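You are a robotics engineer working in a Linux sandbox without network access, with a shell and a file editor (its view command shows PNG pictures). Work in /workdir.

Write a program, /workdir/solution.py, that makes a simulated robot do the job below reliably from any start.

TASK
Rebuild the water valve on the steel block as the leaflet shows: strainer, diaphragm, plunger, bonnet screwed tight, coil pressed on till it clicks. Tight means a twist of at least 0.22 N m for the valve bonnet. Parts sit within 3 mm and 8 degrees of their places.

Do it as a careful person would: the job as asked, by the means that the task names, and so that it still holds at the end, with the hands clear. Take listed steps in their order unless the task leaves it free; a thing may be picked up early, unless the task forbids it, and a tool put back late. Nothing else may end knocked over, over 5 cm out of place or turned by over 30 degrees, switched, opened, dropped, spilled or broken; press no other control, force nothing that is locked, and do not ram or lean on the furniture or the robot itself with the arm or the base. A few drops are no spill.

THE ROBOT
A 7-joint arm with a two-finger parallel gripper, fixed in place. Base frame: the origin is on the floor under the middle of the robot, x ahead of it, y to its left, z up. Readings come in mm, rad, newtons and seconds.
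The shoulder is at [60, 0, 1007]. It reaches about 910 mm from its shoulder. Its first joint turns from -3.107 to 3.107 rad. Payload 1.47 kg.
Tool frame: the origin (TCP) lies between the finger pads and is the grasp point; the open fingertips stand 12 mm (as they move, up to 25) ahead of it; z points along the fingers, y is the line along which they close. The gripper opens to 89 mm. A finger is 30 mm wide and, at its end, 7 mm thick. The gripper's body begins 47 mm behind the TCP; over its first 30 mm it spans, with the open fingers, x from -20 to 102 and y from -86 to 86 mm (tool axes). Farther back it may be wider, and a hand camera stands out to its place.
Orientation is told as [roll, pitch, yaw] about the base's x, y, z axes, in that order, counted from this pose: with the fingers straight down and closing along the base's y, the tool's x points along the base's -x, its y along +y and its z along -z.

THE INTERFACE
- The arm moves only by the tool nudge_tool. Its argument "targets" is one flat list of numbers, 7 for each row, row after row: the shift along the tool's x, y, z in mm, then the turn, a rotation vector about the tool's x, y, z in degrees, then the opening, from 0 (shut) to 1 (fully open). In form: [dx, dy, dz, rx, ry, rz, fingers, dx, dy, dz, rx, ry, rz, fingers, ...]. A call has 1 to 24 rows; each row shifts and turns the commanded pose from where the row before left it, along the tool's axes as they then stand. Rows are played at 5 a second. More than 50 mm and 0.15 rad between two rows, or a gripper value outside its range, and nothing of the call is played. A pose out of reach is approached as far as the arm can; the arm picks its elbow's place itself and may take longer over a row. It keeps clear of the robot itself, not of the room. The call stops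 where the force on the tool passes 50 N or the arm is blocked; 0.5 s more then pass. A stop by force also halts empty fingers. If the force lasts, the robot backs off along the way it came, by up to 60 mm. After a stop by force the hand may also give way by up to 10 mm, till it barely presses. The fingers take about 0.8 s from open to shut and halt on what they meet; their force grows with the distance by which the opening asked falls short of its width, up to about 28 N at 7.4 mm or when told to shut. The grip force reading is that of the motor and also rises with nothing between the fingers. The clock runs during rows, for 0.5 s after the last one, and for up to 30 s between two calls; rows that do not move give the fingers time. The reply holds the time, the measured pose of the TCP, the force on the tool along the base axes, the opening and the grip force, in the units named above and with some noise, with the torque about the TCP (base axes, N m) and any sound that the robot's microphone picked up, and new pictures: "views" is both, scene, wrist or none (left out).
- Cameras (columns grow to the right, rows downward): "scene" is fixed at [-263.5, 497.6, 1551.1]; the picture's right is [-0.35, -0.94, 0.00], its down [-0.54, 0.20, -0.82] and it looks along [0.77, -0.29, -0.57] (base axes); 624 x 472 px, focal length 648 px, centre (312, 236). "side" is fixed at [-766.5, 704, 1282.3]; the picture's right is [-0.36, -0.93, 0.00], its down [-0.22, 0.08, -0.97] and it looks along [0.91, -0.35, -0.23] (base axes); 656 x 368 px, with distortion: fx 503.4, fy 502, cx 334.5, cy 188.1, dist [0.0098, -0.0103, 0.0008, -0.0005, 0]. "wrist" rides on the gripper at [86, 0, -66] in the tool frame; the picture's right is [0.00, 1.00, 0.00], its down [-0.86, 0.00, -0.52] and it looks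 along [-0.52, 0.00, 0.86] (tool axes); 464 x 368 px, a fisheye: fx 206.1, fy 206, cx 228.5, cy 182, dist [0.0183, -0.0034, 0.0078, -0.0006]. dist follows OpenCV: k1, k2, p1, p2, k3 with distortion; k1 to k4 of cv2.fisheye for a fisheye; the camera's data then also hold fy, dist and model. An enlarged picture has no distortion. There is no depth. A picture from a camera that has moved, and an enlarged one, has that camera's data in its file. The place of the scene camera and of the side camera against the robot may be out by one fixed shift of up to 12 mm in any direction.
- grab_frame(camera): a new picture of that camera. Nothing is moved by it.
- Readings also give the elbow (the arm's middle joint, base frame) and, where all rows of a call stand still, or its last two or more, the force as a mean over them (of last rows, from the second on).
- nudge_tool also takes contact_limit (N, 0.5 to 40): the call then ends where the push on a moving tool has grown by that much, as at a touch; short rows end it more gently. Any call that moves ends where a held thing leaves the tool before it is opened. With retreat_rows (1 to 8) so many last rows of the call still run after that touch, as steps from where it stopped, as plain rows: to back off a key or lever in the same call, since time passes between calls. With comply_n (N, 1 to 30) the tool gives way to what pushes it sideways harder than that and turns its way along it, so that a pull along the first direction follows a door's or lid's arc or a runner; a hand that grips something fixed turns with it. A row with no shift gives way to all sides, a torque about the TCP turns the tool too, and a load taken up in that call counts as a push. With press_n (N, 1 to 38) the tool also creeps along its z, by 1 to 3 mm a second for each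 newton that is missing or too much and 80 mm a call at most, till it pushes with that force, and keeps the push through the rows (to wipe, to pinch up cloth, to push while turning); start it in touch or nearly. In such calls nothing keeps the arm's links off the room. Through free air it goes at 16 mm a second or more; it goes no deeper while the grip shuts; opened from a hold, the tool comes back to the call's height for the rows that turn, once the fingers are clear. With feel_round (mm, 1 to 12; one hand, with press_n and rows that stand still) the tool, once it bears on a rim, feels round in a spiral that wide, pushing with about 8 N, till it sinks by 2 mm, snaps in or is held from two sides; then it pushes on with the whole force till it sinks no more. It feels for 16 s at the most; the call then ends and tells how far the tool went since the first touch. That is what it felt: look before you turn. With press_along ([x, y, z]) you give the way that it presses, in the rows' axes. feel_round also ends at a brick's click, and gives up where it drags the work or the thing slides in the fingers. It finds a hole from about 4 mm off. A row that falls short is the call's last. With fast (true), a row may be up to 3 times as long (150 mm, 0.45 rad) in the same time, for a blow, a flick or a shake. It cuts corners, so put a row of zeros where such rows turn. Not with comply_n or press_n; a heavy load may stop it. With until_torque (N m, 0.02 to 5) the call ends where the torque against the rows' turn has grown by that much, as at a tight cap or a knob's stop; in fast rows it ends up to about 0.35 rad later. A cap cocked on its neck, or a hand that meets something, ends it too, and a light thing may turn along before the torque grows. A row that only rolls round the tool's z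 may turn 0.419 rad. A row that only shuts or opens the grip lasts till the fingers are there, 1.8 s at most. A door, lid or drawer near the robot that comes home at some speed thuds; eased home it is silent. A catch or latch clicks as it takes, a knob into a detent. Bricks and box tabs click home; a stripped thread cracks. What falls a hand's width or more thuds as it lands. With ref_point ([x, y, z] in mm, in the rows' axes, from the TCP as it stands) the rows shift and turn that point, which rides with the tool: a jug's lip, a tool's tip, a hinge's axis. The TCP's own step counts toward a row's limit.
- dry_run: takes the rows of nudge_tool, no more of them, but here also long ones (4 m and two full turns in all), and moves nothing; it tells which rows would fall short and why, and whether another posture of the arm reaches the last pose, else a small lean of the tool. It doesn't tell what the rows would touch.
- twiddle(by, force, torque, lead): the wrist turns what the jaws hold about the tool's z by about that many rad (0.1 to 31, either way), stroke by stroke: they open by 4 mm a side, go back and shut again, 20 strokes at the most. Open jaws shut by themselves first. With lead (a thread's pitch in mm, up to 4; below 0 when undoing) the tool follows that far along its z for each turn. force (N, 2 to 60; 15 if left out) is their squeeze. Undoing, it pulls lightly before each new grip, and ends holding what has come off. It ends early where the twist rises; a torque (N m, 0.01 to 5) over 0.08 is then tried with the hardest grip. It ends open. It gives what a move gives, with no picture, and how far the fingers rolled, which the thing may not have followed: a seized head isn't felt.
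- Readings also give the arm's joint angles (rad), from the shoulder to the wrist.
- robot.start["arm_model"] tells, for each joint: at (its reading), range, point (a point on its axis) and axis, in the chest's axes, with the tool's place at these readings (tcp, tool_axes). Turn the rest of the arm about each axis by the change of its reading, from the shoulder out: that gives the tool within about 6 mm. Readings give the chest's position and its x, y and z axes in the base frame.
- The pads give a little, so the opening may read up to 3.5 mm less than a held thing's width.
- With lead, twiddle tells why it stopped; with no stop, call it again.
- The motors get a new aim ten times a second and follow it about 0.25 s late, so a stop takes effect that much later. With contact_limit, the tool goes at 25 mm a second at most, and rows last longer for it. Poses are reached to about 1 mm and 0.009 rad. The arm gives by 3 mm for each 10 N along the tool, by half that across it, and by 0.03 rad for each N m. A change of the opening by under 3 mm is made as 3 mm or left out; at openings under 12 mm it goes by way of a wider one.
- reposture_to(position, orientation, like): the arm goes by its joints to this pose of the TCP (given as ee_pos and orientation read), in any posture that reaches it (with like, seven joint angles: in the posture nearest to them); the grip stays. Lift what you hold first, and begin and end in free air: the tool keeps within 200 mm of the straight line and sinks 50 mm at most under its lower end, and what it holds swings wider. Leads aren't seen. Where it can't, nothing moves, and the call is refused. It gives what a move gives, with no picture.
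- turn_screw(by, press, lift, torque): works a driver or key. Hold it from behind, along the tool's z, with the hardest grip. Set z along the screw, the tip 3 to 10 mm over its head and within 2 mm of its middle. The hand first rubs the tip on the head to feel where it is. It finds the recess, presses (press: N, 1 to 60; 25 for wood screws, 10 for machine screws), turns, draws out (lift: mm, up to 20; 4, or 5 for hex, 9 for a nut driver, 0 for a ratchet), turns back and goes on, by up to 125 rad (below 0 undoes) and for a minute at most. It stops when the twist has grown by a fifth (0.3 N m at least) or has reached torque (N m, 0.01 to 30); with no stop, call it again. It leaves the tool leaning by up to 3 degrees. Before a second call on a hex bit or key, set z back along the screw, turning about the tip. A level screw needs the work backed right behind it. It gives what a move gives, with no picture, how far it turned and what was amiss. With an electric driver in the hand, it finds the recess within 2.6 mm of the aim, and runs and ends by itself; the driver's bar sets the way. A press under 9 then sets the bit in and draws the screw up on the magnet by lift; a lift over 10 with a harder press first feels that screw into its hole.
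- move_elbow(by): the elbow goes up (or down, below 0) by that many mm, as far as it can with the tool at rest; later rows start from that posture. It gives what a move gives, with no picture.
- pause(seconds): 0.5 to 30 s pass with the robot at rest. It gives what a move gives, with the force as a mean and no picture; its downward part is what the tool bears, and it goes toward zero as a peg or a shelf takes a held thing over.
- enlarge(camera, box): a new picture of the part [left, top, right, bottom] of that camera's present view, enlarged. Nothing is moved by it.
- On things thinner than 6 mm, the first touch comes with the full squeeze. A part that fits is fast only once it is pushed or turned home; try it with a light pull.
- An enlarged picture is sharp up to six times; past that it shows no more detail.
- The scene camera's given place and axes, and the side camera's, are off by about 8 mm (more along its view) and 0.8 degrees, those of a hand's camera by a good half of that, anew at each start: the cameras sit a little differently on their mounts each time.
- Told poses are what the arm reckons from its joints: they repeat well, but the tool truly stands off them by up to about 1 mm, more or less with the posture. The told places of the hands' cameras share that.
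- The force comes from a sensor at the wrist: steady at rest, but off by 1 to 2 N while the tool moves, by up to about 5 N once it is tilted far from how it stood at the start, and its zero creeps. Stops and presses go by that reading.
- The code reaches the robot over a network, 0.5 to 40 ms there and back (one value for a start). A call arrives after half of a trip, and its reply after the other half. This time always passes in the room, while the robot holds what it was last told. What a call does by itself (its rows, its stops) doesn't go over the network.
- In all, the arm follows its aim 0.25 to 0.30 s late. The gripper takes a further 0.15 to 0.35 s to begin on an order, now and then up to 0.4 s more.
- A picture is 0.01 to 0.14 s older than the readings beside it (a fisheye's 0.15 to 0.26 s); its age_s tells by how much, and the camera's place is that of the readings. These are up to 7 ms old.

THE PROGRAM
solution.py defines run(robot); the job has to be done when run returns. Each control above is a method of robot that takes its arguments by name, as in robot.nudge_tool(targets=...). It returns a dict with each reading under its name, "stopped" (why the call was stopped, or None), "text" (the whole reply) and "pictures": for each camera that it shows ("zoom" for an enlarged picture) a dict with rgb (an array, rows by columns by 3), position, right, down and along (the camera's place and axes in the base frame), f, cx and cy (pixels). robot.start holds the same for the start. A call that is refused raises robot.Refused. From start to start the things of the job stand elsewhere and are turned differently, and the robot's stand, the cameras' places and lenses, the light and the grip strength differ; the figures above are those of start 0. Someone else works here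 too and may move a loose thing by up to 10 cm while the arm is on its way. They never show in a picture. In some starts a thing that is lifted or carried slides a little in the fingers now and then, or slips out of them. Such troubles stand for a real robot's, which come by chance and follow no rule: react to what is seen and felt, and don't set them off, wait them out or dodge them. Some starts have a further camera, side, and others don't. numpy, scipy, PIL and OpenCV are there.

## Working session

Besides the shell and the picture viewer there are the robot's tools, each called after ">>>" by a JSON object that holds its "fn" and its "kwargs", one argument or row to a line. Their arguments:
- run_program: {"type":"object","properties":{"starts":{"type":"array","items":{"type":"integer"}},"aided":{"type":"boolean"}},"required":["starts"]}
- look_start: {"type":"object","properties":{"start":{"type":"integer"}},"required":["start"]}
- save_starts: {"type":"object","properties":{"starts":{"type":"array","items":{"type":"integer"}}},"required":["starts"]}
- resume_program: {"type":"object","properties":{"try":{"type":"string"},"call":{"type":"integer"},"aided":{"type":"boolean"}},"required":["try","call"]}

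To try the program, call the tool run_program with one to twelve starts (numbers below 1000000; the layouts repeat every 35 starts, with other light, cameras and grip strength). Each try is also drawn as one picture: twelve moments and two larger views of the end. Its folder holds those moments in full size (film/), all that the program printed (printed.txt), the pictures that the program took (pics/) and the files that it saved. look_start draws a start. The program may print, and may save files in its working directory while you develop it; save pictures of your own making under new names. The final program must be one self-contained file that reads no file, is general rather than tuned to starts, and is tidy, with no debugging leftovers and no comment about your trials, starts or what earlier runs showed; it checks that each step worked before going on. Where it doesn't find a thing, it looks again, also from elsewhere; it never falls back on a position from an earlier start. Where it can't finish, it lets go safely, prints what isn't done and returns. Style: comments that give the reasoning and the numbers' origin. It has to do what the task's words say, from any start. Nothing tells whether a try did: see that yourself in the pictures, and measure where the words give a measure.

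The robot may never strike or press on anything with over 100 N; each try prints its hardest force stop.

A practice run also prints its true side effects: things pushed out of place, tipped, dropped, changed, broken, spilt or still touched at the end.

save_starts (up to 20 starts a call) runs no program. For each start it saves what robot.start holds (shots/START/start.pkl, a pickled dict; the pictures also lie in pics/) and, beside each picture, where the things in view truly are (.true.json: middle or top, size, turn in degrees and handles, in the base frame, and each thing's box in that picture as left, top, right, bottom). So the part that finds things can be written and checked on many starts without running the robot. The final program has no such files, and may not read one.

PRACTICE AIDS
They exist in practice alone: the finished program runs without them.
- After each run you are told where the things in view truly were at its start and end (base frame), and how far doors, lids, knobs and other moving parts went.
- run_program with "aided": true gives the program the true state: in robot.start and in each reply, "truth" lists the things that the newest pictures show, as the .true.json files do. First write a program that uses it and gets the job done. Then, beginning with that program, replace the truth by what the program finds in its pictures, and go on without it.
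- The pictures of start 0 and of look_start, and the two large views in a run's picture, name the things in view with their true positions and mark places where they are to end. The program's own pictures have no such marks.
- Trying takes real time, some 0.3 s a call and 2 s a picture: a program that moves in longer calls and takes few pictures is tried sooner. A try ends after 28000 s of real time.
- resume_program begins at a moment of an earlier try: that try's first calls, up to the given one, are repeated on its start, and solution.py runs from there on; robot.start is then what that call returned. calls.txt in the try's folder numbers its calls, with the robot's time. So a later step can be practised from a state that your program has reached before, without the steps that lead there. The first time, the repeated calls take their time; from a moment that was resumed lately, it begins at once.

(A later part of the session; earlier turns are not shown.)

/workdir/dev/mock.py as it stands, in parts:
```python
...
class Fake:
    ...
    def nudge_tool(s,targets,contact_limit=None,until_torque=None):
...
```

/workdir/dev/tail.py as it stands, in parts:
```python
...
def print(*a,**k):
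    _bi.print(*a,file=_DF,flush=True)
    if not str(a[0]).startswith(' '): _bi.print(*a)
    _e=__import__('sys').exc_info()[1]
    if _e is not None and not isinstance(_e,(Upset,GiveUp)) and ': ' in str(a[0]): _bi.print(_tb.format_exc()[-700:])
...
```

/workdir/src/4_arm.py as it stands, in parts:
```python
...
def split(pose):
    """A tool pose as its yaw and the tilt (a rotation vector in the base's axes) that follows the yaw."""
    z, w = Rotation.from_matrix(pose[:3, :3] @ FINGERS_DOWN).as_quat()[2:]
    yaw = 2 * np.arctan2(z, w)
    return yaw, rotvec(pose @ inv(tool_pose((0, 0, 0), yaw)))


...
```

```bash
cd /workdir; grep -n "arc bonnet" runs/035_start72/dbg.txt; tail -75 runs/035_start72/dbg.txt | cut -c1-220
```

```text
208:  [583s pic 153 cpu 0.3] arc bonnet 41
  [474s pic 128 cpu 0.1] track_body 0.85 [614.27 324.71 748.71] y101.8 t0.0
  [480s pic 128 cpu 0.8] insert plunger tilt 0 q7 1.89
  [482s pic 129 cpu 0.1] track_body 0.80 [614.   324.58 748.71] y101.7 t0.0
  [484s pic 131 cpu 0.1] track_body 0.72 [613.77 325.05 748.71] y101.7 t0.0
  [484s pic 132 cpu 0.4] seated plunger True [0.91, 0.91, 0.67] [-0.25  0.01  0.17] y-0.0 t0.1 err [-0.26 -0.64 -1.12] y101.7/-133.0 t0.1/0
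  [487s pic 134 cpu 0.7] measure coil 0.77 err [-0.14 -1.01 -0.94] y4.2/5.0 t1.0/0
  [487s pic 134 cpu 0.9] survey bonnet 
  [505s pic 135 cpu 0.1] measure bonnet 0.56 err [ 0.81  0.53 -1.06] y9.4/-92.0 t0.3/0
  [505s pic 137 cpu 0.7] measure coil 0.87 err [-1.08  0.46 -1.35] y4.0/5.0 t0.4/0
  [514s pic 138 cpu 0.1] measure bonnet 0.72 err [ 0.09  0.48 -1.02] y5.0/-92.0 t0.4/0
    stance bonnet 0.55 rise 0.2 lean 0.2 err [ 0.22  0.6  -0.84] y3.2/-92.0 t0.2/0
  [519s pic 138 cpu 1.3] take bonnet w14.8 tilt 0 q7 -1.38
  [519s pic 139 cpu 0.3] see_in_hand [0.6, 0.6, 0.6] w14.8 in_hand [ 0.51  0.22 73.51] sl0.0 seat [-230.64  -17.99  -25.01] err [ 0.42  0.59 -1.31] y5.0/-91.0 t0.4/0 TH[ 0.   -0.11 44.2 ]
      [533] nudge_tool stopped: stopped in row 17: the force on the tool changed by as much as was ask F=[0.8, -0.1, 1.0] T=[0.02, 0.09, -0.01]
  [536s pic 139 cpu 2.2] put_down tilt 0
  [536s pic 139 cpu 13.2] make_room bonnet 
MOVED bonnet TRUE [651.0, 83.0, 786.0] y-92.0 t0
  [539s pic 141 cpu 0.7] measure coil 0.85 err [-1.3  -0.05 -1.35] y4.2/5.0 t0.4/0
  [539s pic 141 cpu 0.9] survey bonnet 
  [543s pic 142 cpu 0.2] measure bonnet 0.55 err [ 0.5  -0.15 -1.29] y8.0/-92.0 t0.3/0
  [543s pic 144 cpu 0.1] measure bonnet 0.57 err [ 0.56 -0.1  -1.29] y7.6/-92.0 t0.3/0
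  [543s pic 145 cpu 0.7] measure coil 0.82 err [-0.67  0.15 -1.63] y4.1/5.0 t0.4/0
  [552s pic 146 cpu 0.1] measure bonnet 0.63 err [-0.2  -0.29 -1.33] y4.5/-92.0 t0.2/0
    stance bonnet 0.55 rise 0.5 lean 0.3 err [-0.03 -0.02 -0.81] y0.4/-92.0 t0.2/0
  [560s pic 146 cpu 1.4] take bonnet w45.9 tilt 0 q7 -1.26
  [560s pic 146 cpu 2.2] fetch bonnet 
  [560s pic 147 cpu 0.3] see_in_hand [0.5, 0.5, 0.5] w45.9 in_hand [ 0.83  0.46 30.89] sl-0.2 seat [-264.58   12.53  -25.2 ] err [ 0.44 -0.   -1.49] y4.5/-92.0 t0.3/0 TH[0.71 0.16 1.4 ]
  [567s pic 148 cpu 0.3] see_in_hand [0.53, 0.52, 0.52] w45.9 in_hand [ 0.69  0.44 30.91] sl-0.3 seat [ 0.14  0.48 42.89] err [ 0.25 -0.41 -1.41] y1.7/-94.0 t0.2/0 TH[0.94 0.3  1.5 ]
  [567s pic 149 cpu 0.1] track_body 0.74 [613.35 324.93 748.71] y101.9 t0.0
      [573] nudge_tool stopped: stopped in row 24: the force on the tool changed by as much as was ask F=[0.7, 0.4, 0.6] T=[-0.05, 0.09, 0.0]
  [577s pic 149 cpu 0.9] insert bonnet tilt 0 q7 -0.79
  [579s pic 150 cpu 0.0] track_body 0.70 [613.46 325.29 748.71] y102.0 t0.0
  [583s pic 152 cpu 0.0] track_body 0.80 [613.53 325.34 748.71] y102.1 t0.0
  [583s pic 153 cpu 0.4] seated bonnet True [0.74, 0.74, 0.74] [-0.07 -0.46  0.23] y-0.0 t0.5 err [ 1.01 -0.08 -1.07] y102.1/-94.0 t0.5/0
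  [583s pic 153 cpu 0.3] arc bonnet 41
  [590s pic 154 cpu 0.0] track_body 0.59 [613.92 323.84 748.71] y102.0 t0.0
  [590s pic 155 cpu 0.1] read_bonnet bonnet z 51.07 ribs 1.0 sh 0.70 TRUE [609.0, 345.0, 829.0] y-94.0 t0 body y103.0
  [596s pic 156 cpu 0.0] track_body 0.64 [613.69 324.11 748.71] y101.9 t0.0
  [596s pic 157 cpu 0.1] read_bonnet bonnet z 51.19 ribs -1.6 sh 0.64 TRUE [609.0, 345.0, 829.0] y-94.0 t0 body y103.0
  [618s pic 158 cpu 0.0] track_body 0.64 [613.77 324.09 748.71] y101.9 t0.0
  [618s pic 159 cpu 0.1] read_bonnet bonnet z 48.92 ribs -1.7 sh 0.64 TRUE [609.0, 345.0, 827.0] y-25.0 t0 body y103.0
  [639s pic 160 cpu 0.0] track_body 0.62 [613.74 324.26 748.71] y101.9 t0.0
  [639s pic 161 cpu 0.1] read_bonnet bonnet z 47.00 ribs -5.0 sh 0.62 TRUE [609.0, 345.0, 825.0] y45.0 t0 body y103.0
  [661s pic 162 cpu 0.0] track_body 0.65 [613.77 324.25 748.71] y101.9 t0.0
  [661s pic 163 cpu 0.1] read_bonnet bonnet z 45.10 ribs -6.4 sh 0.69 TRUE [609.0, 345.0, 823.0] y115.0 t0 body y103.0
  [672s pic 164 cpu 0.0] track_body 0.65 [613.92 324.35 748.71] y101.9 t0.0
  [672s pic 165 cpu 0.1] read_bonnet bonnet z 44.44 ribs -1.4 sh 0.69 TRUE [609.0, 345.0, 823.0] y11.0 t0 body y103.0
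  [700s pic 166 cpu 0.0] track_body 0.61 [613.86 324.37 748.71] y101.9 t0.0
  [700s pic 167 cpu 0.1] read_bonnet bonnet z 43.51 ribs 2.5 sh 0.64 TRUE [610.0, 345.0, 822.0] y-128.0 t0 body y103.0
      [704] nudge_tool stopped: stopped in row 10: the torque grew by the amount asked; the commanded  F=[1.3, 2.2, 0.7] T=[0.03, 0.02, -0.21]
      bears False [ 0.01 -0.07  0.01] -0.03
  [723s pic 168 cpu 0.0] track_body 0.63 [613.86 324.36 748.71] y101.9 t0.0
  [723s pic 169 cpu 0.1] read_bonnet bonnet z 43.61 ribs 5.6 sh 0.63 TRUE [610.0, 345.0, 822.0] y-175.0 t0 body y103.0
      [726] nudge_tool stopped: stopped in row 3: the torque grew by the amount asked; the commanded p F=[-0.3, 1.1, 0.4] T=[-0.28, 0.07, -0.13]
      bears True [0.35 0.03 0.37] -0.03
  [736s pic 170 cpu 0.0] track_body 0.64 [613.39 324.06 748.71] y102.1 t0.0
  [736s pic 171 cpu 0.1] read_bonnet bonnet z 43.76 ribs -9.0 sh 0.66 TRUE [609.0, 345.0, 822.0] y-175.0 t0 body y103.0
      [739] nudge_tool stopped: stopped in row 2: the torque grew by the amount asked; the commanded p F=[0.9, 1.4, 0.1] T=[0.01, 0.05, -0.09]
      bears True [0.   0.11 0.28] -0.02
  [755s pic 172 cpu 0.0] track_body 0.61 [613.01 324.2  748.71] y102.2 t0.0
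  [755s pic 173 cpu 0.1] read_bonnet bonnet z 43.65 ribs 5.5 sh 0.62 TRUE [609.0, 344.0, 822.0] y164.0 t0 body y103.0
      [758] nudge_tool stopped: stopped in row 3: the torque grew by the amount asked; the commanded p F=[-1.1, -1.7, 0.0] T=[0.33, 0.07, -0.07]
      bears True [ 0.14 -0.08  0.4 ] -0.03
screw the bonnet tight: the valve is not where it was
  [812s pic 182 cpu 8.4] find_body NoneTRUE [605.0, 325.0, 778.0] y81.0 t0
      move: gap [ 0.31  1.11 -0.99] [-0.   -0.11 -0.03] q [ 0.9   0.6  -0.23  0.88  0.13  1.67  1.53] dq [-0.   -0.    0.01  0.   -0.    0.    0.  ]
  [840s pic 190 cpu 10.1] find_body NoneTRUE [605.0, 325.0, 778.0] y81.0 t0
      move: gap [-0.49 -1.58 -0.07] [-0.    0.11  0.11] q [ 0.31  0.33 -0.6   1.4   0.18  1.47  1.37] dq [ 0.01  0.01 -0.02 -0.01  0.01  0.   -0.  ]
  [872s pic 198 cpu 9.1] find_body NoneTRUE [605.0, 325.0, 778.0] y81.0 t0
      move: gap [ 0.88 -1.67 -0.88] [-0.11  0.   -0.06] q [ 0.52  0.73 -0.03  0.68  0.02  1.74 -1.65] dq [ 0.02 -0.01 -0.06  0.01  0.04 -0.01 -0.02]
  [902s pic 205 cpu 9.3] find_body NoneTRUE [605.0, 325.0, 778.0] y81.0 t0
  [929s pic 213 cpu 9.7] find_body NoneTRUE [605.0, 325.0, 778.0] y81.0 t0
  [933s pic 213 cpu 0.0] recover 
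Stopped: the valve on its steel block is nowhere to be seen. Not done: screw the bonnet tight, fit the coil, press the coil home, check the result, take the hand away.
real 875.2057473659515 robot 932.9
```

```bash
cd /workdir; sed -n '/arc bonnet/,$p' runs/035_start138/dbg.txt | cut -c1-220
```

```text
  [525s pic 111 cpu 0.3] arc bonnet 40
  [532s pic 112 cpu 0.0] track_body 0.84 [630.66 205.16 749.28] y-149.6 t0.0
  [532s pic 113 cpu 0.1] read_bonnet bonnet z 51.44 ribs 8.5 sh 0.81 TRUE [613.0, 195.0, 829.0] y-43.0 t0 body y-150.0
  [538s pic 114 cpu 0.0] track_body 0.86 [630.67 204.97 749.28] y-149.6 t0.0
  [538s pic 115 cpu 0.1] read_bonnet bonnet z 51.30 ribs 8.5 sh 0.79 TRUE [613.0, 195.0, 829.0] y-43.0 t0 body y-150.0
  [560s pic 116 cpu 0.0] track_body 0.83 [630.69 204.99 749.28] y-149.6 t0.0
  [560s pic 117 cpu 0.1] read_bonnet bonnet z 49.55 ribs -4.3 sh 0.85 TRUE [613.0, 195.0, 827.0] y35.0 t0 body y-150.0
  [583s pic 118 cpu 0.0] track_body 0.80 [630.65 205.05 749.28] y-149.6 t0.0
  [583s pic 119 cpu 0.1] read_bonnet bonnet z 47.72 ribs 1.3 sh 0.85 TRUE [613.0, 195.0, 826.0] y112.0 t0 body y-150.0
  [605s pic 120 cpu 0.0] track_body 0.78 [630.44 204.94 749.28] y-149.6 t0.0
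  [605s pic 121 cpu 0.1] read_bonnet bonnet z 45.71 ribs 7.2 sh 0.81 TRUE [613.0, 195.0, 824.0] y-170.0 t0 body y-150.0
  [622s pic 122 cpu 0.0] track_body 0.77 [629.9  205.55 749.28] y-150.1 t0.0
  [622s pic 123 cpu 0.1] read_bonnet bonnet z 44.03 ribs 4.3 sh 0.79 TRUE [612.0, 196.0, 822.0] y-12.0 t0 body y-151.0
      [635] nudge_tool stopped: stopped in row 24: the torque grew by the amount asked; the commanded  F=[2.0, -0.4, -0.2] T=[-0.08, 0.35, 0.05]
      bears False [-0.01  0.11  0.05] 0.02
  [656s pic 124 cpu 0.0] track_body 0.74 [630.04 205.45 749.28] y-150.1 t0.0
  [656s pic 125 cpu 0.1] read_bonnet bonnet z 44.07 ribs -4.1 sh 0.84 TRUE [613.0, 196.0, 822.0] y-128.0 t0 body y-151.0
      [658] nudge_tool stopped: stopped in row 3: the torque grew by the amount asked; the commanded p F=[-0.2, 0.0, 0.0] T=[-0.04, 0.04, -0.2]
      bears True [-0.05  0.23  0.42] 0.03
  [673s pic 126 cpu 0.2] track_body 0.75 [629.26 206.61 749.28] y-156.1 t0.0
  [673s pic 127 cpu 0.3] read_bonnet bonnet z 43.80 ribs -4.1 sh 0.79 TRUE [611.0, 199.0, 822.0] y-134.0 t0 body y-157.0
      [680] nudge_tool stopped: stopped in row 24: the torque grew by the amount asked; the commanded  F=[0.2, 0.1, 0.8] T=[0.11, -0.17, 0.11]
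      bears True [-0.01 -0.04  0.53] 0.02
  [686s pic 128 cpu 0.0] track_body 0.76 [629.02 206.12 749.28] y-156.1 t0.0
  [686s pic 129 cpu 0.1] read_bonnet bonnet z 43.88 ribs 3.6 sh 0.81 TRUE [611.0, 198.0, 822.0] y180.0 t0 body y-156.0
      [689] nudge_tool stopped: stopped in row 3: the torque grew by the amount asked; the commanded p F=[0.1, 0.1, -0.1] T=[0.1, -0.07, -0.03]
      bears True [-0.13  0.22  0.38] 0.02
  [697s pic 130 cpu 0.0] track_body 0.72 [628.48 207.11 749.28] y-157.9 t0.0
  [697s pic 131 cpu 0.1] read_bonnet bonnet z 43.94 ribs 3.0 sh 0.84 TRUE [610.0, 200.0, 822.0] y178.0 t0 body y-158.0
  [702s pic 132 cpu 0.2] survey coil 
  [718s pic 133 cpu 0.7] measure coil 0.86 err [ 0.37 -1.26 -0.44] y-166.6/-167.0 t0.4/0
  [725s pic 135 cpu 0.7] measure coil 0.84 err [-0.27 -1.13 -0.95] y-166.6/-167.0 t0.2/0
    stance coil 0.82 rise 0.3 lean 1.2 err [ 0.04 -1.31 -0.62] y-167.2/-167.0 t1.4/0
  [731s pic 135 cpu 1.8] take coil w31.9 tilt 0 q7 1.92
  [731s pic 136 cpu 0.3] see_in_hand [0.84, 0.84, 0.84] w31.9 in_hand [-0.12 -0.01 44.51] sl0.0 seat [ 218.24 -118.27  -42.1 ] err [ 0.02 -0.65 -1.02] y-166.2/-167.0 t0.2/0 TH[ 2.26 -0.13 29.5 ]
      [745] nudge_tool stopped: stopped in row 17: the force on the tool changed by as much as was ask F=[0.1, -0.2, 0.2] T=[0.02, 0.07, 0.03]
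  [749s pic 136 cpu 1.8] put_down tilt 0
  [749s pic 136 cpu 8.5] make_room coil 
MOVED coil TRUE [397.0, 254.0, 772.0] y-167.0 t0
  [752s pic 137 cpu 0.1] survey coil 
      move: gap [ 0.37  1.51 -0.55] [ 0.12  0.4  -0.25] q [-0.32  0.17  1.13  2.23 -0.21  0.85  2.29] dq [ 0.   -0.01  0.    0.    0.    0.   -0.  ]
  [760s pic 138 cpu 0.7] measure coil 0.89 err [ 0.34 -0.51 -0.3 ] y-166.1/-167.0 t0.4/0
  [768s pic 140 cpu 0.7] measure coil 0.86 err [-0.35 -0.87 -0.79] y-166.2/-167.0 t0.3/0
    stance coil 0.82 rise -0.1 lean 1.9 err [-0.14 -0.63 -0.86] y-167.0/-167.0 t2.2/0
  [774s pic 140 cpu 1.7] take coil w31.9 tilt 0 q7 2.22
  [774s pic 140 cpu 2.0] fetch coil 
  [774s pic 141 cpu 0.3] see_in_hand [0.82, 0.83, 0.82] w31.9 in_hand [ 0.37 -0.07 33.64] sl-0.2 seat [ 177.35 -132.83  -42.02] err [-0.54 -0.85 -0.95] y-166.0/-167.0 t0.2/0 TH[ 2.63 -0.88 18.68]
      move: gap [-0.12 -0.32  1.62] [-0.04 -0.1  -0.06] q [-0.33  0.62  0.86  1.64 -0.51  1.11  1.85] dq [ 0.  0. -0. -0. -0.  0.  0.]
  [781s pic 142 cpu 0.3] see_in_hand [0.8, 0.79, 0.79] w31.9 in_hand [ 0.31 -0.21 33.48] sl-0.2 seat [-0.45 -0.24 37.73] err [-0.59 -0.79 -1.19] y-158.1/-159.0 t0.1/0 TH[ 2.73 -1.13 18.29]
  [781s pic 143 cpu 0.1] track_body 0.82 [627.79 206.71 749.28] y-158.0 t0.0
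      [786] nudge_tool stopped: stopped in row 21: the force on the tool changed by as much as was ask F=[0.5, 0.1, 0.5] T=[-0.02, 0.11, 0.02]
  [790s pic 143 cpu 0.9] insert coil tilt 1 q7 1.86
  [794s pic 144 cpu 0.1] track_body 0.80 [628.16 206.77 749.28] y-158.0 t0.0
  [796s pic 146 cpu 0.1] track_body 0.80 [628.56 206.42 749.28] y-158.0 t0.0
  [796s pic 147 cpu 1.2] seated coil True [0.84, 0.84, 0.73, 0.84, 0.78] [-0.63 -0.4   0.28] y0.4 t0.7 err [ 0.7  -0.38 -0.67] y-157.6/-159.0 t0.7/0
  [800s pic 148 cpu 0.1] track_body 0.82 [627.79 206.83 749.28] y-158.0 t0.0
      [803] nudge_tool stopped: stopped in row 11: the force on the tool changed by as much as was ask F=[0.2, -0.2, 0.8] T=[0.0, 0.12, 0.02]
      [807] nudge_tool stopped: stopped in row 18: the force on the tool changed by as much as was ask F=[-0.7, -0.6, 2.0] T=[-0.04, 0.12, 0.01]
      [807] HEARD snap
      [808] nudge_tool stopped: stopped in row 3: the held thing left the tool; the commanded pose is  F=[0.3, -0.3, -0.4] T=[0.02, 0.06, 0.02]
press the coil home: the move was stopped (stopped in row 3: the held thing left the tool; the commanded pose is now the measured one)
  [812s pic 148 cpu 0.0] recover 
  [812s pic 148 cpu 0.0] press_home coil 
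  [814s pic 149 cpu 0.1] track_body 0.71 [629.53 206.86 749.28] y-158.3 t0.0
  [816s pic 151 cpu 0.1] track_body 0.69 [628.99 206.15 749.28] y-158.1 t0.0
  [816s pic 152 cpu 0.6] seated strainer True [0.92, 0.93, 0.82, 0.93] [0.7  0.59 0.76] y0.8 t0.6 err [-0.38 -0.9   0.34] y-157.3/-158.0 t0.6/0
  [818s pic 153 cpu 0.1] track_body 0.82 [628.33 206.71 749.28] y-158.0 t0.0
  [820s pic 155 cpu 0.1] track_body 0.91 [628.16 206.71 749.28] y-157.9 t0.0
  [820s pic 156 cpu 1.2] seated coil True [0.88, 0.88, 0.7, 0.88, 0.72] [-0.44  0.43 -0.6 ] y-0.4 t0.7 err [ 0.2  -0.69 -0.79] y-158.3/-158.0 t0.7/0
The valve is rebuilt.
real 823.0769658088684 robot 825.2
```

```bash
cd /workdir; head -120 runs/035_start108/dbg.txt | cut -c1-220
```

```text
  [1s pic 0 cpu 0.1] locate_board [494.74 226.8  738.29] y170.9 t0.0TRUE [488.0, 226.0, 757.0] y171.0 t0
  [12s pic 4 cpu 0.6] map_obstacles [687.33  81.59 733.58] y178.5 t60.5 w420 clutter 1 TRUE [693.0, -10.0, 883.0] y179.0 t0
  [25s pic 5 cpu 9.8] find_body [721.03 214.82 741.28] y137.3 t0.0TRUE [721.0, 209.0, 778.0] y137.0 t0
MOVED [30] body [721.0, 209.0, 778.0] -> [788.0, 221.0, 778.0] t0 tcp [662.7, 246.9, 869.2]
find the valve and the parts: the valve is not where it was
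  [34s pic 7 cpu 0.0] recover 
  [46s pic 11 cpu 0.6] map_obstacles [686.85  94.07 733.11] y178.4 t59.3 w420 clutter 0 TRUE [693.0, -10.0, 883.0] y179.0 t0
  [58s pic 12 cpu 9.6] find_body [789.23 215.67 739.69] y140.5 t0.0TRUE [788.0, 221.0, 778.0] y141.0 t0
  [86s pic 18 cpu 1.5] calibrate [788.13 220.77 749.76] y140.5 t0.0 mend [  0.13   2.02 -10.48] [0.29 0.13 0.03]
  [86s pic 18 cpu 0.5] map_obstacles [684.36  92.44 749.76] y178.8 t59.8 w420 clutter 0 TRUE [693.0, -10.0, 883.0] y179.0 t0
  [89s pic 20 cpu 0.5] measure coil 0.79 err [ 0.31  0.14 -0.11] y-27.2/-27.0 t0.3/0
  [89s pic 20 cpu 0.9] hunt coil err [ 0.31  0.14 -0.11] y-27.2/-27.0 t0.3/0
  [89s pic 21 cpu 0.1] measure diaphragm 0.87 err [ 1.01 -0.84 -0.16] y0.1/-25.0 t0.2/0
  [89s pic 21 cpu 0.4] hunt diaphragm err [ 1.01 -0.84 -0.16] y0.1/-25.0 t0.2/0
  [89s pic 22 cpu 0.3] measure strainer 0.28 err [  0.13 -11.04   4.06] y174.6/1.0 t0.2/90
  [89s pic 23 cpu 0.4] measure strainer 0.79 err [ 0.75 -1.35 -0.  ] y-179.2/1.0 t89.1/90
  [89s pic 23 cpu 2.0] hunt strainer err [ 0.75 -1.35 -0.  ] y-179.2/1.0 t89.1/90
  [89s pic 24 cpu 0.1] measure bonnet 0.28 err [-19.72  72.07   4.73] y-4.1/-13.0 t0.8/90
  [89s pic 25 cpu 0.2] measure bonnet 0.62 err [ 0.59 -0.35  0.03] y-17.6/-13.0 t89.3/90
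  [89s pic 26 cpu 0.2] measure bonnet 0.14 err [-32.1   16.25  -0.34] y-114.9/-13.0 t90.2/90
  [89s pic 27 cpu 0.2] measure bonnet 0.09 err [ 58.04 -10.38  -6.48] y-3.9/-13.0 t112.1/90
  [89s pic 28 cpu 0.2] measure bonnet 0.09 err [-136.72   98.23  -15.03] y-176.3/-13.0 t115.7/90
  [89s pic 29 cpu 0.2] measure bonnet 0.13 err [-108.72   31.92   -4.86] y-167.3/-13.0 t112.6/90
  [89s pic 29 cpu 20.2] hunt bonnet err [ 0.59 -0.35  0.03] y-17.6/-13.0 t89.3/90
  [89s pic 30 cpu 0.1] measure plunger 0.92 err [ 0.19  0.02 -0.23] y-0.0/79.0 t0.0/0
  [89s pic 30 cpu 0.7] hunt plunger err [ 0.19  0.02 -0.23] y-0.0/79.0 t0.0/0
  [89s pic 30 cpu 24.4] survey strainer 
  [126s pic 31 cpu 0.3] measure strainer 0.64 err [ 0.58 -1.15  0.91] y-179.3/1.0 t87.7/90
  [126s pic 33 cpu 0.4] measure strainer 0.69 err [ 0.57 -1.14  0.92] y-179.3/1.0 t87.7/90
  [135s pic 34 cpu 0.4] measure strainer 0.91 err [ 0.29 -1.28  0.11] y0.9/1.0 t88.9/90
    stance strainer 0.79 rise -0.0 lean 0.5 err [ 0.29 -1.13  0.1 ] y0.8/1.0 t88.4/90
  [141s pic 34 cpu 1.4] take strainer w17.6 tilt 0 q7 2.08
  [141s pic 35 cpu 0.3] see_in_hand [0.62, 0.64, 0.62] w17.6 in_hand [13.08 -0.2  21.47] sl-89.1 seat [286.07  95.06  -6.94] err [ 0.04 -1.08  0.02] y1.3/1.0 t89.1/90 TH[-1.3  -0.12 21.3 ]
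      [152] nudge_tool stopped: stopped in row 17: the force on the tool changed by as much as was ask F=[-0.1, 0.2, 0.4] T=[-0.03, -0.01, -0.01]
MOVED [153] bonnet [512.0, 194.0, 781.0] -> [523.0, 217.0, 781.0] t90 tcp [547.1, 252.3, 788.1]
  [156s pic 35 cpu 1.0] put_down tilt 0
  [156s pic 35 cpu 4.5] make_room strainer 
MOVED strainer TRUE [547.0, 253.0, 767.0] y1.0 t90
  [158s pic 37 cpu 0.4] measure strainer 0.81 err [ 0.84 -0.39 -0.03] y-178.7/1.0 t88.7/90
  [158s pic 38 cpu 0.1] measure plunger 0.91 err [ 0.31  0.25 -0.23] y-0.0/79.0 t0.1/0
  [158s pic 39 cpu 0.2] measure bonnet 0.25 err [ -8.77 -22.51   1.03] y-107.1/68.0 t89.2/90
  [158s pic 40 cpu 0.2] measure bonnet 0.27 err [-31.93  45.73   5.75] y-1.2/68.0 t0.5/90
  [158s pic 41 cpu 0.2] measure bonnet 0.68 err [ 0.24 -0.04  1.16] y55.8/68.0 t89.1/90
  [158s pic 41 cpu 10.5] hunt bonnet err [ 0.24 -0.04  1.16] y55.8/68.0 t89.1/90
  [158s pic 41 cpu 11.4] survey strainer 
  [177s pic 42 cpu 0.4] measure strainer 0.77 err [1.08 0.56 0.88] y-179.6/1.0 t89.2/90
fit the strainer: there is no clear way to the strainer
  [182s pic 43 cpu 0.0] recover 
  [183s pic 45 cpu 0.4] measure strainer 0.69 err [0.4  0.11 0.47] y-178.9/1.0 t88.8/90
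  [183s pic 46 cpu 0.1] measure plunger 0.87 err [-0.19  0.34 -0.29] y0.1/79.0 t0.2/0
  [183s pic 47 cpu 0.2] measure bonnet 0.70 err [-0.11  0.4   0.83] y70.3/68.0 t90.2/90
  [183s pic 47 cpu 0.9] survey strainer 
  [187s pic 48 cpu 0.4] measure strainer 0.78 err [0.79 0.43 1.24] y-179.5/1.0 t89.1/90
  [196s pic 50 cpu 0.4] measure strainer 0.91 err [ 0.69  0.53 -0.24] y1.1/1.0 t90.2/90
    stance strainer 0.92 rise -0.9 lean 0.9 err [ 0.73 -0.66 -1.18] y1.0/1.0 t91.1/90
  [202s pic 50 cpu 1.2] take strainer w17.9 tilt 10 q7 -0.89
  [202s pic 51 cpu 0.3] see_in_hand [0.78, 0.8, 0.81] w17.9 in_hand [-16.96   0.98  22.56] sl80.2 seat [238.66 137.45  -6.98] err [ 0.76 -0.94 -0.31] y0.8/-1.0 t90.4/90 TH[-2.96  0.29 19.83]
      [218] nudge_tool stopped: stopped in row 16: the force on the tool changed by as much as was ask F=[-0.2, 0.2, 0.9] T=[0.0, 0.02, -0.01]
  [221s pic 51 cpu 1.4] put_down tilt 62
  [228s pic 53 cpu 0.3] measure strainer 0.86 err [ 0.01 -0.32  0.02] y-109.9/-111.0 t0.9/0
  [228s pic 54 cpu 0.1] measure plunger 0.84 err [-0.22  0.   -0.29] y0.1/79.0 t0.1/0
  [228s pic 55 cpu 0.2] measure bonnet 0.71 err [-0.46 -0.21  1.07] y68.1/68.0 t90.0/90
  [228s pic 55 cpu 0.9] survey strainer 
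  [239s pic 56 cpu 0.3] measure strainer 0.69 err [ 0.35 -0.54  0.15] y-111.0/-111.0 t1.4/0
  [239s pic 58 cpu 0.3] measure strainer 0.67 err [ 0.35 -0.44  0.18] y-110.8/-111.0 t1.3/0
  [239s pic 59 cpu 0.1] measure plunger 0.89 err [ 0.07  0.02 -0.37] y0.1/79.0 t0.1/0
  [247s pic 60 cpu 0.3] measure strainer 0.91 err [ 0.56 -0.36  0.11] y-110.9/-111.0 t0.2/0
    stance strainer 0.86 rise -0.3 lean 0.4 err [ 0.44 -0.55 -0.19] y-110.5/-111.0 t0.4/0
  [253s pic 60 cpu 1.4] take strainer w3.9 tilt 0 q7 -0.67
  [253s pic 61 cpu 0.3] see_in_hand [0.82, 0.9, 0.63] w3.9 in_hand [-0.11  0.72 43.27] sl-0.0 seat [328.5  172.91 -15.53] err [ 1.1  -0.52 -0.47] y-111.1/-111.0 t0.2/0 TH[-0.02 -0.45 29.5 ]
      [276] nudge_tool stopped: stopped in row 16: the force on the tool changed by as much as was ask F=[-0.2, 0.1, 0.1] T=[-0.03, -0.01, 0.0]
  [279s pic 61 cpu 12.7] put_down tilt 0
  [279s pic 61 cpu 17.0] make_room strainer 
      move: gap [-0.54 -1.43 -0.39] [-0.12  0.17  0.3 ] q [ 0.69 -0.04 -0.26  2.11 -0.01  1.07 -0.77] dq [-0.02 -0.01  0.02  0.01 -0.   -0.    0.01]
  [283s pic 63 cpu 0.3] measure strainer 0.83 err [0.37 0.72 0.1 ] y-112.0/-111.0 t0.7/0
  [283s pic 64 cpu 0.1] measure plunger 0.87 err [-0.22  0.7  -0.4 ] y0.1/79.0 t0.2/0
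  [283s pic 64 cpu 0.6] survey strainer 
  [294s pic 65 cpu 0.3] measure strainer 0.83 err [0.46 0.16 0.22] y-111.3/-111.0 t0.7/0
  [294s pic 67 cpu 0.1] measure plunger 0.81 err [-0.19  0.11 -0.39] y0.1/79.0 t0.2/0
  [302s pic 68 cpu 0.3] measure strainer 0.88 err [0.45 0.4  0.09] y-111.2/-111.0 t0.3/0
    stance strainer 0.92 rise 0.4 lean 0.2 err [0.39 0.14 0.51] y-111.3/-111.0 t0.5/0
  [307s pic 68 cpu 1.1] take strainer w3.9 tilt 0 q7 2.37
  [307s pic 69 cpu 0.3] see_in_hand [0.76, 0.76, 0.59] w3.9 in_hand [ 0.15 -0.23 43.43] sl-0.1 seat [302.26 194.43 -15.69] err [ 0.61  0.26 -0.63] y-111.1/-111.0 t0.2/0 TH[ 0.59  0.33 29.5 ]
      [331] nudge_tool stopped: stopped in row 15: the force on the tool changed by as much as was ask F=[-0.1, 0.3, 0.1] T=[-0.04, -0.03, -0.01]
  [334s pic 69 cpu 13.5] put_down tilt 0
  [334s pic 69 cpu 17.8] make_room strainer 
  [337s pic 71 cpu 0.3] measure strainer 0.85 err [ 0.26 -0.33  0.11] y-111.3/-111.0 t0.7/0
  [337s pic 72 cpu 0.1] measure plunger 0.89 err [ 0.11 -0.16 -0.39] y0.1/79.0 t0.2/0
  [337s pic 73 cpu 0.1] measure bonnet 0.70 err [-0.25 -0.19  1.46] y-113.0/68.0 t90.1/90
  [337s pic 73 cpu 0.8] survey strainer 
  [348s pic 74 cpu 0.3] measure strainer 0.67 err [ 0.28 -0.56  0.27] y-110.9/-111.0 t1.1/0
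  [348s pic 76 cpu 0.3] measure strainer 0.81 err [ 0.19 -0.67  0.32] y69.2/-111.0 t0.9/0
  [348s pic 77 cpu 0.2] measure bonnet 0.65 err [0.57 0.59 1.26] y-113.6/68.0 t90.1/90
  [356s pic 78 cpu 0.3] measure strainer 0.86 err [-0.07 -0.27 -0.01] y-110.7/-111.0 t0.4/0
    stance strainer 0.84 rise -0.3 lean 0.8 err [-0.02 -0.49 -0.29] y-111.2/-111.0 t0.4/0
  [361s pic 78 cpu 1.3] take strainer w3.9 tilt 0 q7 -0.79
  [361s pic 79 cpu 0.3] see_in_hand [0.74, 0.77, 0.65] w3.9 in_hand [ 0.24  0.69 43.79] sl-0.6 seat [235.65 124.01 -15.35] err [ 0.79 -0.85 -0.29] y-111.0/-111.0 t0.3/1 TH[ 0.62 -0.3  30.2 ]
      [386] nudge_tool stopped: stopped in row 16: the force on the tool changed by as much as was ask F=[-0.3, 0.1, -0.2] T=[-0.02, -0.04, -0.01]
  [389s pic 79 cpu 13.1] put_down tilt 0
  [389s pic 79 cpu 17.6] make_room strainer 
  [392s pic 81 cpu 0.3] measure strainer 0.84 err [ 0.29 -0.12  0.01] y-111.8/-111.0 t0.5/0
  [392s pic 82 cpu 0.1] measure plunger 0.91 err [-0.1   0.61 -0.41] y0.1/79.0 t0.2/0
  [392s pic 83 cpu 0.2] measure bonnet 0.75 err [-0.12  0.78  1.38] y-116.8/68.0 t90.3/90
  [392s pic 83 cpu 0.8] survey strainer 
  [403s pic 84 cpu 0.3] measure strainer 0.85 err [ 0.64 -0.38  0.05] y-111.8/-111.0 t0.8/0
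  [403s pic 86 cpu 0.3] measure strainer 0.82 err [ 0.64 -0.38  0.07] y-111.8/-111.0 t0.9/0
  [403s pic 87 cpu 0.1] measure plunger 0.82 err [ 0.06  0.28 -0.41] y0.1/79.0 t0.4/0
  [411s pic 88 cpu 0.3] measure strainer 0.91 err [ 0.64 -0.45 -0.06] y-111.0/-111.0 t0.2/0
    stance strainer 0.93 rise -0.0 lean 0.4 err [ 0.64 -0.42 -0.07] y-111.5/-111.0 t0.6/0
  [416s pic 88 cpu 1.4] take strainer w3.9 tilt 0 q7 2.41
  [416s pic 89 cpu 0.3] see_in_hand [0.72, 0.76, 0.7] w3.9 in_hand [-0.2  -0.33 43.9 ] sl-0.1 seat [301.26 194.13 -16.36] err [ 0.61 -0.19 -0.3 ] y-110.5/-111.0 t0.1/0 TH[-0.18  0.26 30.3 ]
      [440] nudge_tool stopped: stopped in row 16: the force on the tool changed by as much as was ask F=[-0.5, 0.1, -0.1] T=[0.01, -0.08, -0.01]
  [443s pic 89 cpu 13.3] put_down tilt 0
  [443s pic 89 cpu 17.9] make_room strainer 
  [446s pic 91 cpu 0.3] measure strainer 0.87 err [ 1.01 -0.62  0.07] y-111.9/-111.0 t0.9/0
  [446s pic 92 cpu 0.1] measure plunger 0.92 err [ 0.23  0.01 -0.4 ] y0.1/79.0 t0.1/0
  [446s pic 93 cpu 0.2] measure bonnet 0.70 err [-0.11 -0.23  1.58] y-121.0/68.0 t90.2/90
  [446s pic 93 cpu 0.8] survey strainer 
fit the strainer: the strainer does not come to stand where it can be taken
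  [451s pic 93 cpu 0.0] recover 
```

```bash
cd /workdir; grep -h "MOVED.*body" runs/*/dbg.txt | cut -c1-140; sed -n 1,58p dev/tail.py | cut -c1-240
```

```text
MOVED [38] body [674.0, 230.0, 778.0] -> [686.0, 172.0, 778.0] t0 tcp [629.9, 145.8, 854.0]
MOVED [40] body [658.0, 166.0, 778.0] -> [749.0, 149.0, 778.0] t0 tcp [620.7, 87.2, 861.8]
MOVED [42] body [664.0, 173.0, 778.0] -> [736.0, 159.0, 778.0] t0 tcp [625.5, 96.6, 858.6]
MOVED [36] body [728.0, 217.0, 778.0] -> [783.0, 212.0, 778.0] t0 tcp [672.0, 126.6, 856.1]
MOVED [42] body [631.0, 205.0, 778.0] -> [680.0, 231.0, 778.0] t0 tcp [595.6, 134.3, 860.2]
MOVED [40] body [673.0, 251.0, 778.0] -> [721.0, 229.0, 778.0] t0 tcp [624.1, 178.2, 857.6]
MOVED [45] body [705.0, 280.0, 778.0] -> [685.0, 228.0, 778.0] t0 tcp [665.5, 204.7, 857.1]
MOVED [38] body [654.0, 301.0, 778.0] -> [713.0, 292.0, 778.0] t0 tcp [614.2, 206.7, 861.1]
MOVED [63] body [669.0, 195.0, 778.0] -> [757.0, 175.0, 778.0] t0 tcp [511.2, 265.5, 844.6]
MOVED [30] body [721.0, 209.0, 778.0] -> [788.0, 221.0, 778.0] t0 tcp [662.7, 246.9, 869.2]

# ================= debugging tail (never part of the final program)
import pickle as _pk, time as _tm, traceback as _tb
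np.set_printoptions(precision=2,suppress=True,linewidth=170)
import builtins as _bi
_DF=open('dbg.txt','w') if __name__!='solution' or not __import__('os').path.exists('src') else None
def print(*a,**k):
    _bi.print(*a,file=_DF,flush=True)
    if not str(a[0]).startswith(' '): _bi.print(*a)
    _e=__import__('sys').exc_info()[1]
    if _e is not None and not isinstance(_e,(Upset,GiveUp)) and ': ' in str(a[0]): _bi.print(_tb.format_exc()[-700:])
_LOG=[]; _T={}; _t0=_tm.time()
def _truth(r):
    for t in r.get('truth') or []: _T[t['name'].split()[-1]]=t
_last=['']
class _Spy:
    def __init__(s,r): s._r=r; s.start=r.start; s.Refused=r.Refused; s.t=0; _truth(r.start)
    def __getattr__(s,n):
        f=getattr(s._r,n)
        def g(**k):
            r=f(**k); _old=dict(_T); _truth(r); s.t=r.get('t',s.t)
            for _n,_t in _T.items():
                _o=_old.get(_n); _h=_J.held.name if _J.held else ''
                if _o and _n!=_h and _n!=_last[0] and norm(np.subtract(_o['centre'],_t['centre']))>4: print(f'MOVED [{s.t:.0f}] {_n} {_o["centre"]} -> {_t["centre"]} t{_t.get("tilt")} tcp {r.get("ee_pos")}')
            if r.get('truth'): _last[0]=_J.held.name if _J.held else ''
            if r.get('stopped'): print(f'      [{s.t:.0f}] {n} stopped: {r["stopped"][:70]} F={r.get("wrist_force")} T={r.get("ft_torque")}')
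            if r.get('heard'): print(f'      [{s.t:.0f}] HEARD {r["heard"]}')
            for kk in r:
                if 'short' in kk: print('      ',kk,r[kk])
            return r
        return g
_view=Arm.view
def _v(self,pic):
    v=_view(self,pic); v.idx=len(_LOG)
    _LOG.append(dict(pic=pic,tool=self.tool.copy(),width=self.width,mend=self.mend.copy(),truth=dict(_T),q=self.angles.copy(),tag='',fits=[])); return v
Arm.view=_v
_fit=fit
def fit(views,thing,guess,doubt,reach,others=(),about=None):
    pose,share=_fit(views,thing,guess,doubt,reach,others,about)
    i=getattr(views[-1],'idx',None)
    if i is not None: _LOG[i]['fits'].append(dict(name=thing.name,guess=guess,pose=pose,share=share,doubt=doubt,reach=reach,about=about,others=[(o.name,o.pose.copy()) for o in others]))
    return pose,share
_move=Arm.move
def _m(self,poses):
    q=self.angles
    for p in poses:
        s=self.joints.solve(q,p); q=q if s is None else s[0]
    _move(self,poses); gap=inv(poses[-1])@self.tool
    if abs(q-self.angles).max()>.25 or norm(gap[:3,3])>1.5 or norm(rotvec(gap))>.012: print('      move: gap',gap[:3,3],rotvec(gap)/DEG,'q',self.angles,'dq',self.angles-q)
Arm.move=_m
def _wrapm(cls,name,fmt=None):
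    f=getattr(cls,name)
    def g(self,*a,**k):
        t=_tm.process_time(); r=f(self,*a,**k)
        print(f'  [{self.robot.t:.0f}s pic {len(_LOG)} cpu {_tm.process_time()-t:.1f}] {name}',*[x.name for x in a if hasattr(x,'name')],fmt(self,r,*a) if fmt else '')
        return r
    setattr(cls,name,g)
def _ps(p): return 'None' if p is None else f'{p[:3,3]} y{heading(p[:3,0])/DEG:.1f} t{tilt_of(p)/DEG:.1f}'
```

```bash
cd /workdir; ls runs/035_start72 | head; wc runs/035_start72/calls.txt; awk '$0 ~ /7[3-9][0-9]\.[0-9]/' runs/035_start72/calls.txt | cut -c1-200 | head -20; cat dev/tail2.py | cut -c1-200; cat dev/hook_resume.py
```

```text
calls.txt
dbg.txt
film
film.png
log.pkl
pics
printed.txt
solution.py
  643  2572 14038 runs/035_start72/calls.txt
488 730.3 s nudge_tool
489 731.0 s nudge_tool
490 731.8 s nudge_tool
491 732.5 s nudge_tool
492 733.5 s nudge_tool
493 734.9 s nudge_tool
494 736.4 s nudge_tool
495 736.4 s enlarge
496 736.5 s enlarge
497 738.5 s nudge_tool
498 739.4 s nudge_tool
499 740.1 s nudge_tool
500 740.9 s nudge_tool
501 741.6 s nudge_tool
502 742.4 s nudge_tool
503 743.1 s nudge_tool
504 743.9 s nudge_tool
505 744.6 s nudge_tool
506 745.4 s nudge_tool
507 746.1 s nudge_tool
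def _tp(part,pose):
    t=_T.get(part.name)
    if pose is None: return 'None '+_tr(part.name)
    if not t: return _ps(pose)
    c=carry(pose,np.array([0,3. if part.name=='coil' else 0,dict(strainer=13.3,diaphragm=10,plunger=14,bonnet=28,coil=14)[part.name]]))
    return f'err {c-t["centre"]} y{heading(pose[:3,0])/DEG:.1f}/{t["yaw"]} t{tilt_of(pose)/DEG:.1f}/{t["tilt"]}'
_wrapm(Finder,'measure',lambda s,r,p,*a:f'{r[1]:.2f} '+_tp(p,r[0]))
_wrapm(Finder,'hunt',lambda s,r,p,*a:_tp(p,r))
_wrapm(Finder,'survey')
_cs=Finder.check_stance
def _c(self,part,views,poses):
    try: _cs(self,part,views,poses)
    finally:
        f=_LOG[views[-1].idx]['fits'][-1]; print(f'    stance {part.name} {f["share"]:.2f} rise {part.middle(f["pose"])[2]-part.middle(poses[-1])[2]:.1f} lean {norm(f["pose"][:3,2]-poses[-1][:3,2])/DE
Finder.check_stance=_c
_wrapm(Finder,'track_body',lambda s,r,*a:f'{_LOG[-1]["fits"][-1]["share"]:.2f} '+_ps(s.body.pose))
_wrapm(Finder,'see_in_hand',lambda s,r:f'{[round(float(f["share"]),2) for f in _LOG[-1]["fits"]]} w{s.arm.width} in_hand {s.in_hand[:3,3]} sl{np.arctan2(s.in_hand[0,2],-s.in_hand[2,2])/DEG:.1f} seat {
_wrapm(Finder,'seated',lambda s,r,p,seat,*a:f'{r} {[round(float(f["share"]),2) for f in _LOG[-1]["fits"]]} '+('' if p.pose is None else _ps(inv(s.body.pose@seat)@p.pose))+' '+_tp(p,p.pose))
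_wrapm(Hands,'take',lambda s,r,*a:f'w{s.arm.width} tilt {norm(split(s.arm.tool)[1])/DEG:.0f} q7 {s.arm.angles[6]:.2f}')
_wrapm(Hands,'fetch'); _wrapm(Hands,'make_room'); _wrapm(Hands,'put_down',lambda s,r,*a:f'tilt {norm(split(s.arm.tool)[1])/DEG:.0f}')
_wrapm(Job,'insert',lambda s,r,*a:f'tilt {norm(split(s.arm.tool)[1])/DEG:.0f} q7 {s.arm.angles[6]:.2f}')
_wrapm(Job,'arc',lambda s,r,*a:len(r)); _wrapm(Job,'read_bonnet',lambda s,r,b:f'z {r[0]:.2f} ribs {r[1]/DEG:.1f} sh {max(f["share"] for f in _LOG[-1]["fits"]):.2f} '+_tr('bonnet')+f' body y{_T.get("bo
_wrapm(Job,'press_home'); _wrapm(Job,'recover')
_init=Job.__init__
def _i(self,robot):
    global _J
    _J=self; _init(self,robot)
Job.__init__=_i
_run=run
def run(robot):
    robot=_Spy(robot)
    try: _run(robot)
    except Exception: _tb.print_exc(file=__import__('sys').stdout)
    finally:
        for l in _LOG: l['table']=_J.table; l['board']=_J.board.pose; l['body']=_J.body.pose; l['leaflet']=_J.leaflet and (_J.leaflet.pose,_J.leaflet.solids[0].low,_J.leaflet.solids[0].high)
        _pk.dump(_LOG,open('log.pkl','wb')); print('real',_tm.time()-_t0,'robot',robot.t)
_bt=Job.bears_twist
def _b(self,b,z):
    r=_bt(self,b,z); print('      bears',r,self.arm.torque,z); return r
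Job.bears_twist=_b

_run2=run; _gb=Job.get_bearings
def _g(self):
    _gb(self)
    for p in self.parts[:3]: p.pose=self.body.pose@p.seat; self.fitted.append(p)
    self.lost_at=np.array([480.,380,750])
Job.get_bearings=_g
def run(robot):
    robot.start.setdefault('arm_model',{'at': [1.14249, -0.27925, -0.53791, 2.03418, -0.14172, 1.35158, -2.48709], 'range': [[-3.05433, 3.05433], [-2.02458, 2.05949], [-3.05433, 3.05433], [-0.05236, 3.15905], [-3.05433, 3.05433], [-1.65806, 3.10669], [-3.05433, 3.05433]], 'point': [[60.0, 0.0, 0.0], [60.0, 0.0, 0.0], [26.5, -73.5, 281.6], [68.9, -45.2, 294.1], [354.4, 159.3, 294.3], [354.4, 159.3, 294.3], [414.5, 205.7, 197.2]], 'axis': [[0.0, 0.0, 1.0], [-0.9097, 0.4153, 0.0], [-0.1145, -0.2508, 0.9613], [-0.5767, 0.8047, 0.1412], [0.7748, 0.5935, -0.2179], [-0.6075, 0.7943, 0.0035], [-0.0025, 0.0025, -1.0]], 'slides': [False, False, False, False, False, False, False], 'tcp': [414.1, 206.1, 47.4], 'tool_axes': [[-1.0, 0.0016, 0.0025], [0.0016, 1.0, 0.0025], [-0.0025, 0.0025, -1.0]]})
    robot.start['pictures']=dict(wrist=robot.grab_frame(camera='wrist')['pictures']['wrist'],scene=robot.grab_frame(camera='scene')['pictures']['scene'])
    _run2(robot)
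```

```bash
cd /workdir; sed -n 512,550p runs/035_start72/calls.txt | tr '\n' ';'; echo; grep -h "read_bonnet" runs/03[0-5]*/dbg.txt | wc -l; for f in runs/0{2[5-9],3[0-5]}*/dbg.txt; do a=$(grep read_bonnet $f | head -1 | sed 's/.*body y//'); b=$(grep read_bonnet $f | tail -1| sed 's/.*body y//'); [ -n "$a" ] && echo -n "$(dirname $f | sed 's/runs.//'):$(python3 -c "print(round((($b)-($a)+180)%360-180))" 2>/dev/null) "; done
```

```text
512 749.9 s nudge_tool;513 750.6 s nudge_tool;514 751.6 s nudge_tool;515 752.8 s nudge_tool;516 754.7 s nudge_tool;517 754.7 s enlarge;518 754.8 s enlarge;519 756.8 s nudge_tool;520 757.8 s nudge_tool;521 758.8 s nudge_tool;522 760.3 s nudge_tool;523 761.2 s nudge_tool;524 762.0 s nudge_tool;525 763.0 s nudge_tool;526 763.7 s nudge_tool;527 764.5 s nudge_tool;528 765.4 s nudge_tool;529 766.1 s nudge_tool;530 766.9 s nudge_tool;531 767.6 s nudge_tool;532 768.4 s nudge_tool;533 769.4 s nudge_tool;534 770.1 s nudge_tool;535 771.1 s nudge_tool;536 771.9 s nudge_tool;537 772.6 s nudge_tool;538 773.6 s nudge_tool;539 774.4 s nudge_tool;540 775.3 s nudge_tool;541 776.1 s nudge_tool;542 777.0 s nudge_tool;543 777.8 s nudge_tool;544 778.7 s nudge_tool;545 781.5 s nudge_tool;546 783.5 s nudge_tool;547 783.5 s enlarge;548 785.0 s nudge_tool;549 788.0 s nudge_tool;550 790.6 s nudge_tool;
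342
026_start11:0 026_start12:-1 026_start13:0 026_start14:0 026_start15:1 026_start16:1 026_start17:0 026_start4:-1 027_start18:0 027_start21:0 027_start22:-1 027_start23:0 027_start24:0 027_start25:0 027_start26:0 027_start27:-2 027_start28:0 027_start29:0 027_start30:0 027_start31:0 030_start103:0 030_start30:0 030_start38:0 030_start41:0 030_start44:0 030_start69:0 032_start10:-1 032_start13:0 032_start2:0 032_start3:0 032_start4:-2 032_start5:0 033_start104:-4 033_start2:-2 033_start5:-1 033_start71:0 033_start73:-3 033_start76:-2 033_start80:-2 033_start85:0 033_start96:-3 033_start97:-1 033_start99:0 034_start95:-1 035_start138:-8 035_start46:0 035_start48:-1 035_start57:0 035_start60:0 035_start63:-2 035_start72:0 
```

```bash
cd /workdir; cat > solution.py <<'E'
import numpy as np
def run(robot):
    s=robot.start
    print('start',s['ft_torque'],s['wrist_force'],s['width'],s['orientation'])
    for i in range(22):
        r=robot.nudge_tool(targets=[0,0,0,0,0,1.72,0],views='wrist')
        T={t['name'].split()[-1]:t['yaw'] for t in r.get('truth') or []}
        print(i,r['ft_torque'],r['wrist_force'],r['width'],round(np.degrees(r['orientation'][2]),1),T.get('body'),T.get('bonnet'))
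E
```

```text
(no output)
```

>>> {"fn": "resume_program", "kwargs": {
  "try": "035_start72",
  "call": 519,
  "aided": true
}}

```text
start 72: the program crashed; ended at 758 s after 1 calls; force stops 0; side effects: wv bonnet is still touched; picture: runs/036_start72/film.png
truly, at the start (base frame, mm): water valve body middle [614.0, 325.0, 778.0], turned 103.0 degrees; inlet strainer middle [540.0, -11.0, 763.0], turned -176.0 degrees; valve diaphragm middle [611.0, 79.0, 768.0], turned -92.0 degrees; valve plunger middle [610.0, 19.0, 772.0], turned -92.0 degrees; valve bonnet middle [674.0, 122.0, 786.0], turned -92.0 degrees; solenoid coil middle [646.0, 5.0, 772.0], turned 5.0 degrees; valve parts board middle [645.0, 78.0, 757.0], turned -92.0 degrees
truly, at the end (base frame, mm): water valve body middle [613.0, 325.0, 778.0], turned 103.0 degrees; inlet strainer middle [623.0, 284.0, 806.0], turned 102.0 degrees; valve diaphragm middle [608.0, 344.0, 804.0], turned -59.0 degrees; valve plunger middle [609.0, 345.0, 821.0], turned -134.0 degrees; valve bonnet middle [609.0, 344.0, 822.0], turned 164.0 degrees; solenoid coil middle [646.0, 5.0, 772.0], turned 5.0 degrees; water valve leaflet middle [875.0, 277.0, 883.0], turned -87.0 degrees; valve parts board middle [645.0, 78.0, 757.0], turned -92.0 degrees; pizza box left lid wing middle [729.0, 278.0, 401.0], turned to 0.0 degrees (shut 90.0, open 0.0)
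truly, parts that move: pizza box left lid wing turns from 90 (shut) to 0 (open) degrees: 0 at the start, 0 to 0 on the way, 0 at the end
start [0.34, 0.14, 0.0] [0.6, -0.5, 0.0] 44.8 [0.002, -0.004, 0.017]
Traceback (most recent call last):
  File "solution.py", line 7, in run
    T={t['name'].split()[-1]:t['yaw'] for t in r.get('truth') or []}
                             ~^^^^^^^
KeyError: 'yaw'
```

```bash
cd /workdir; sed -i "s/t\['yaw'\]/t.get('yaw')/" solution.py
```

```text
(no output)
```

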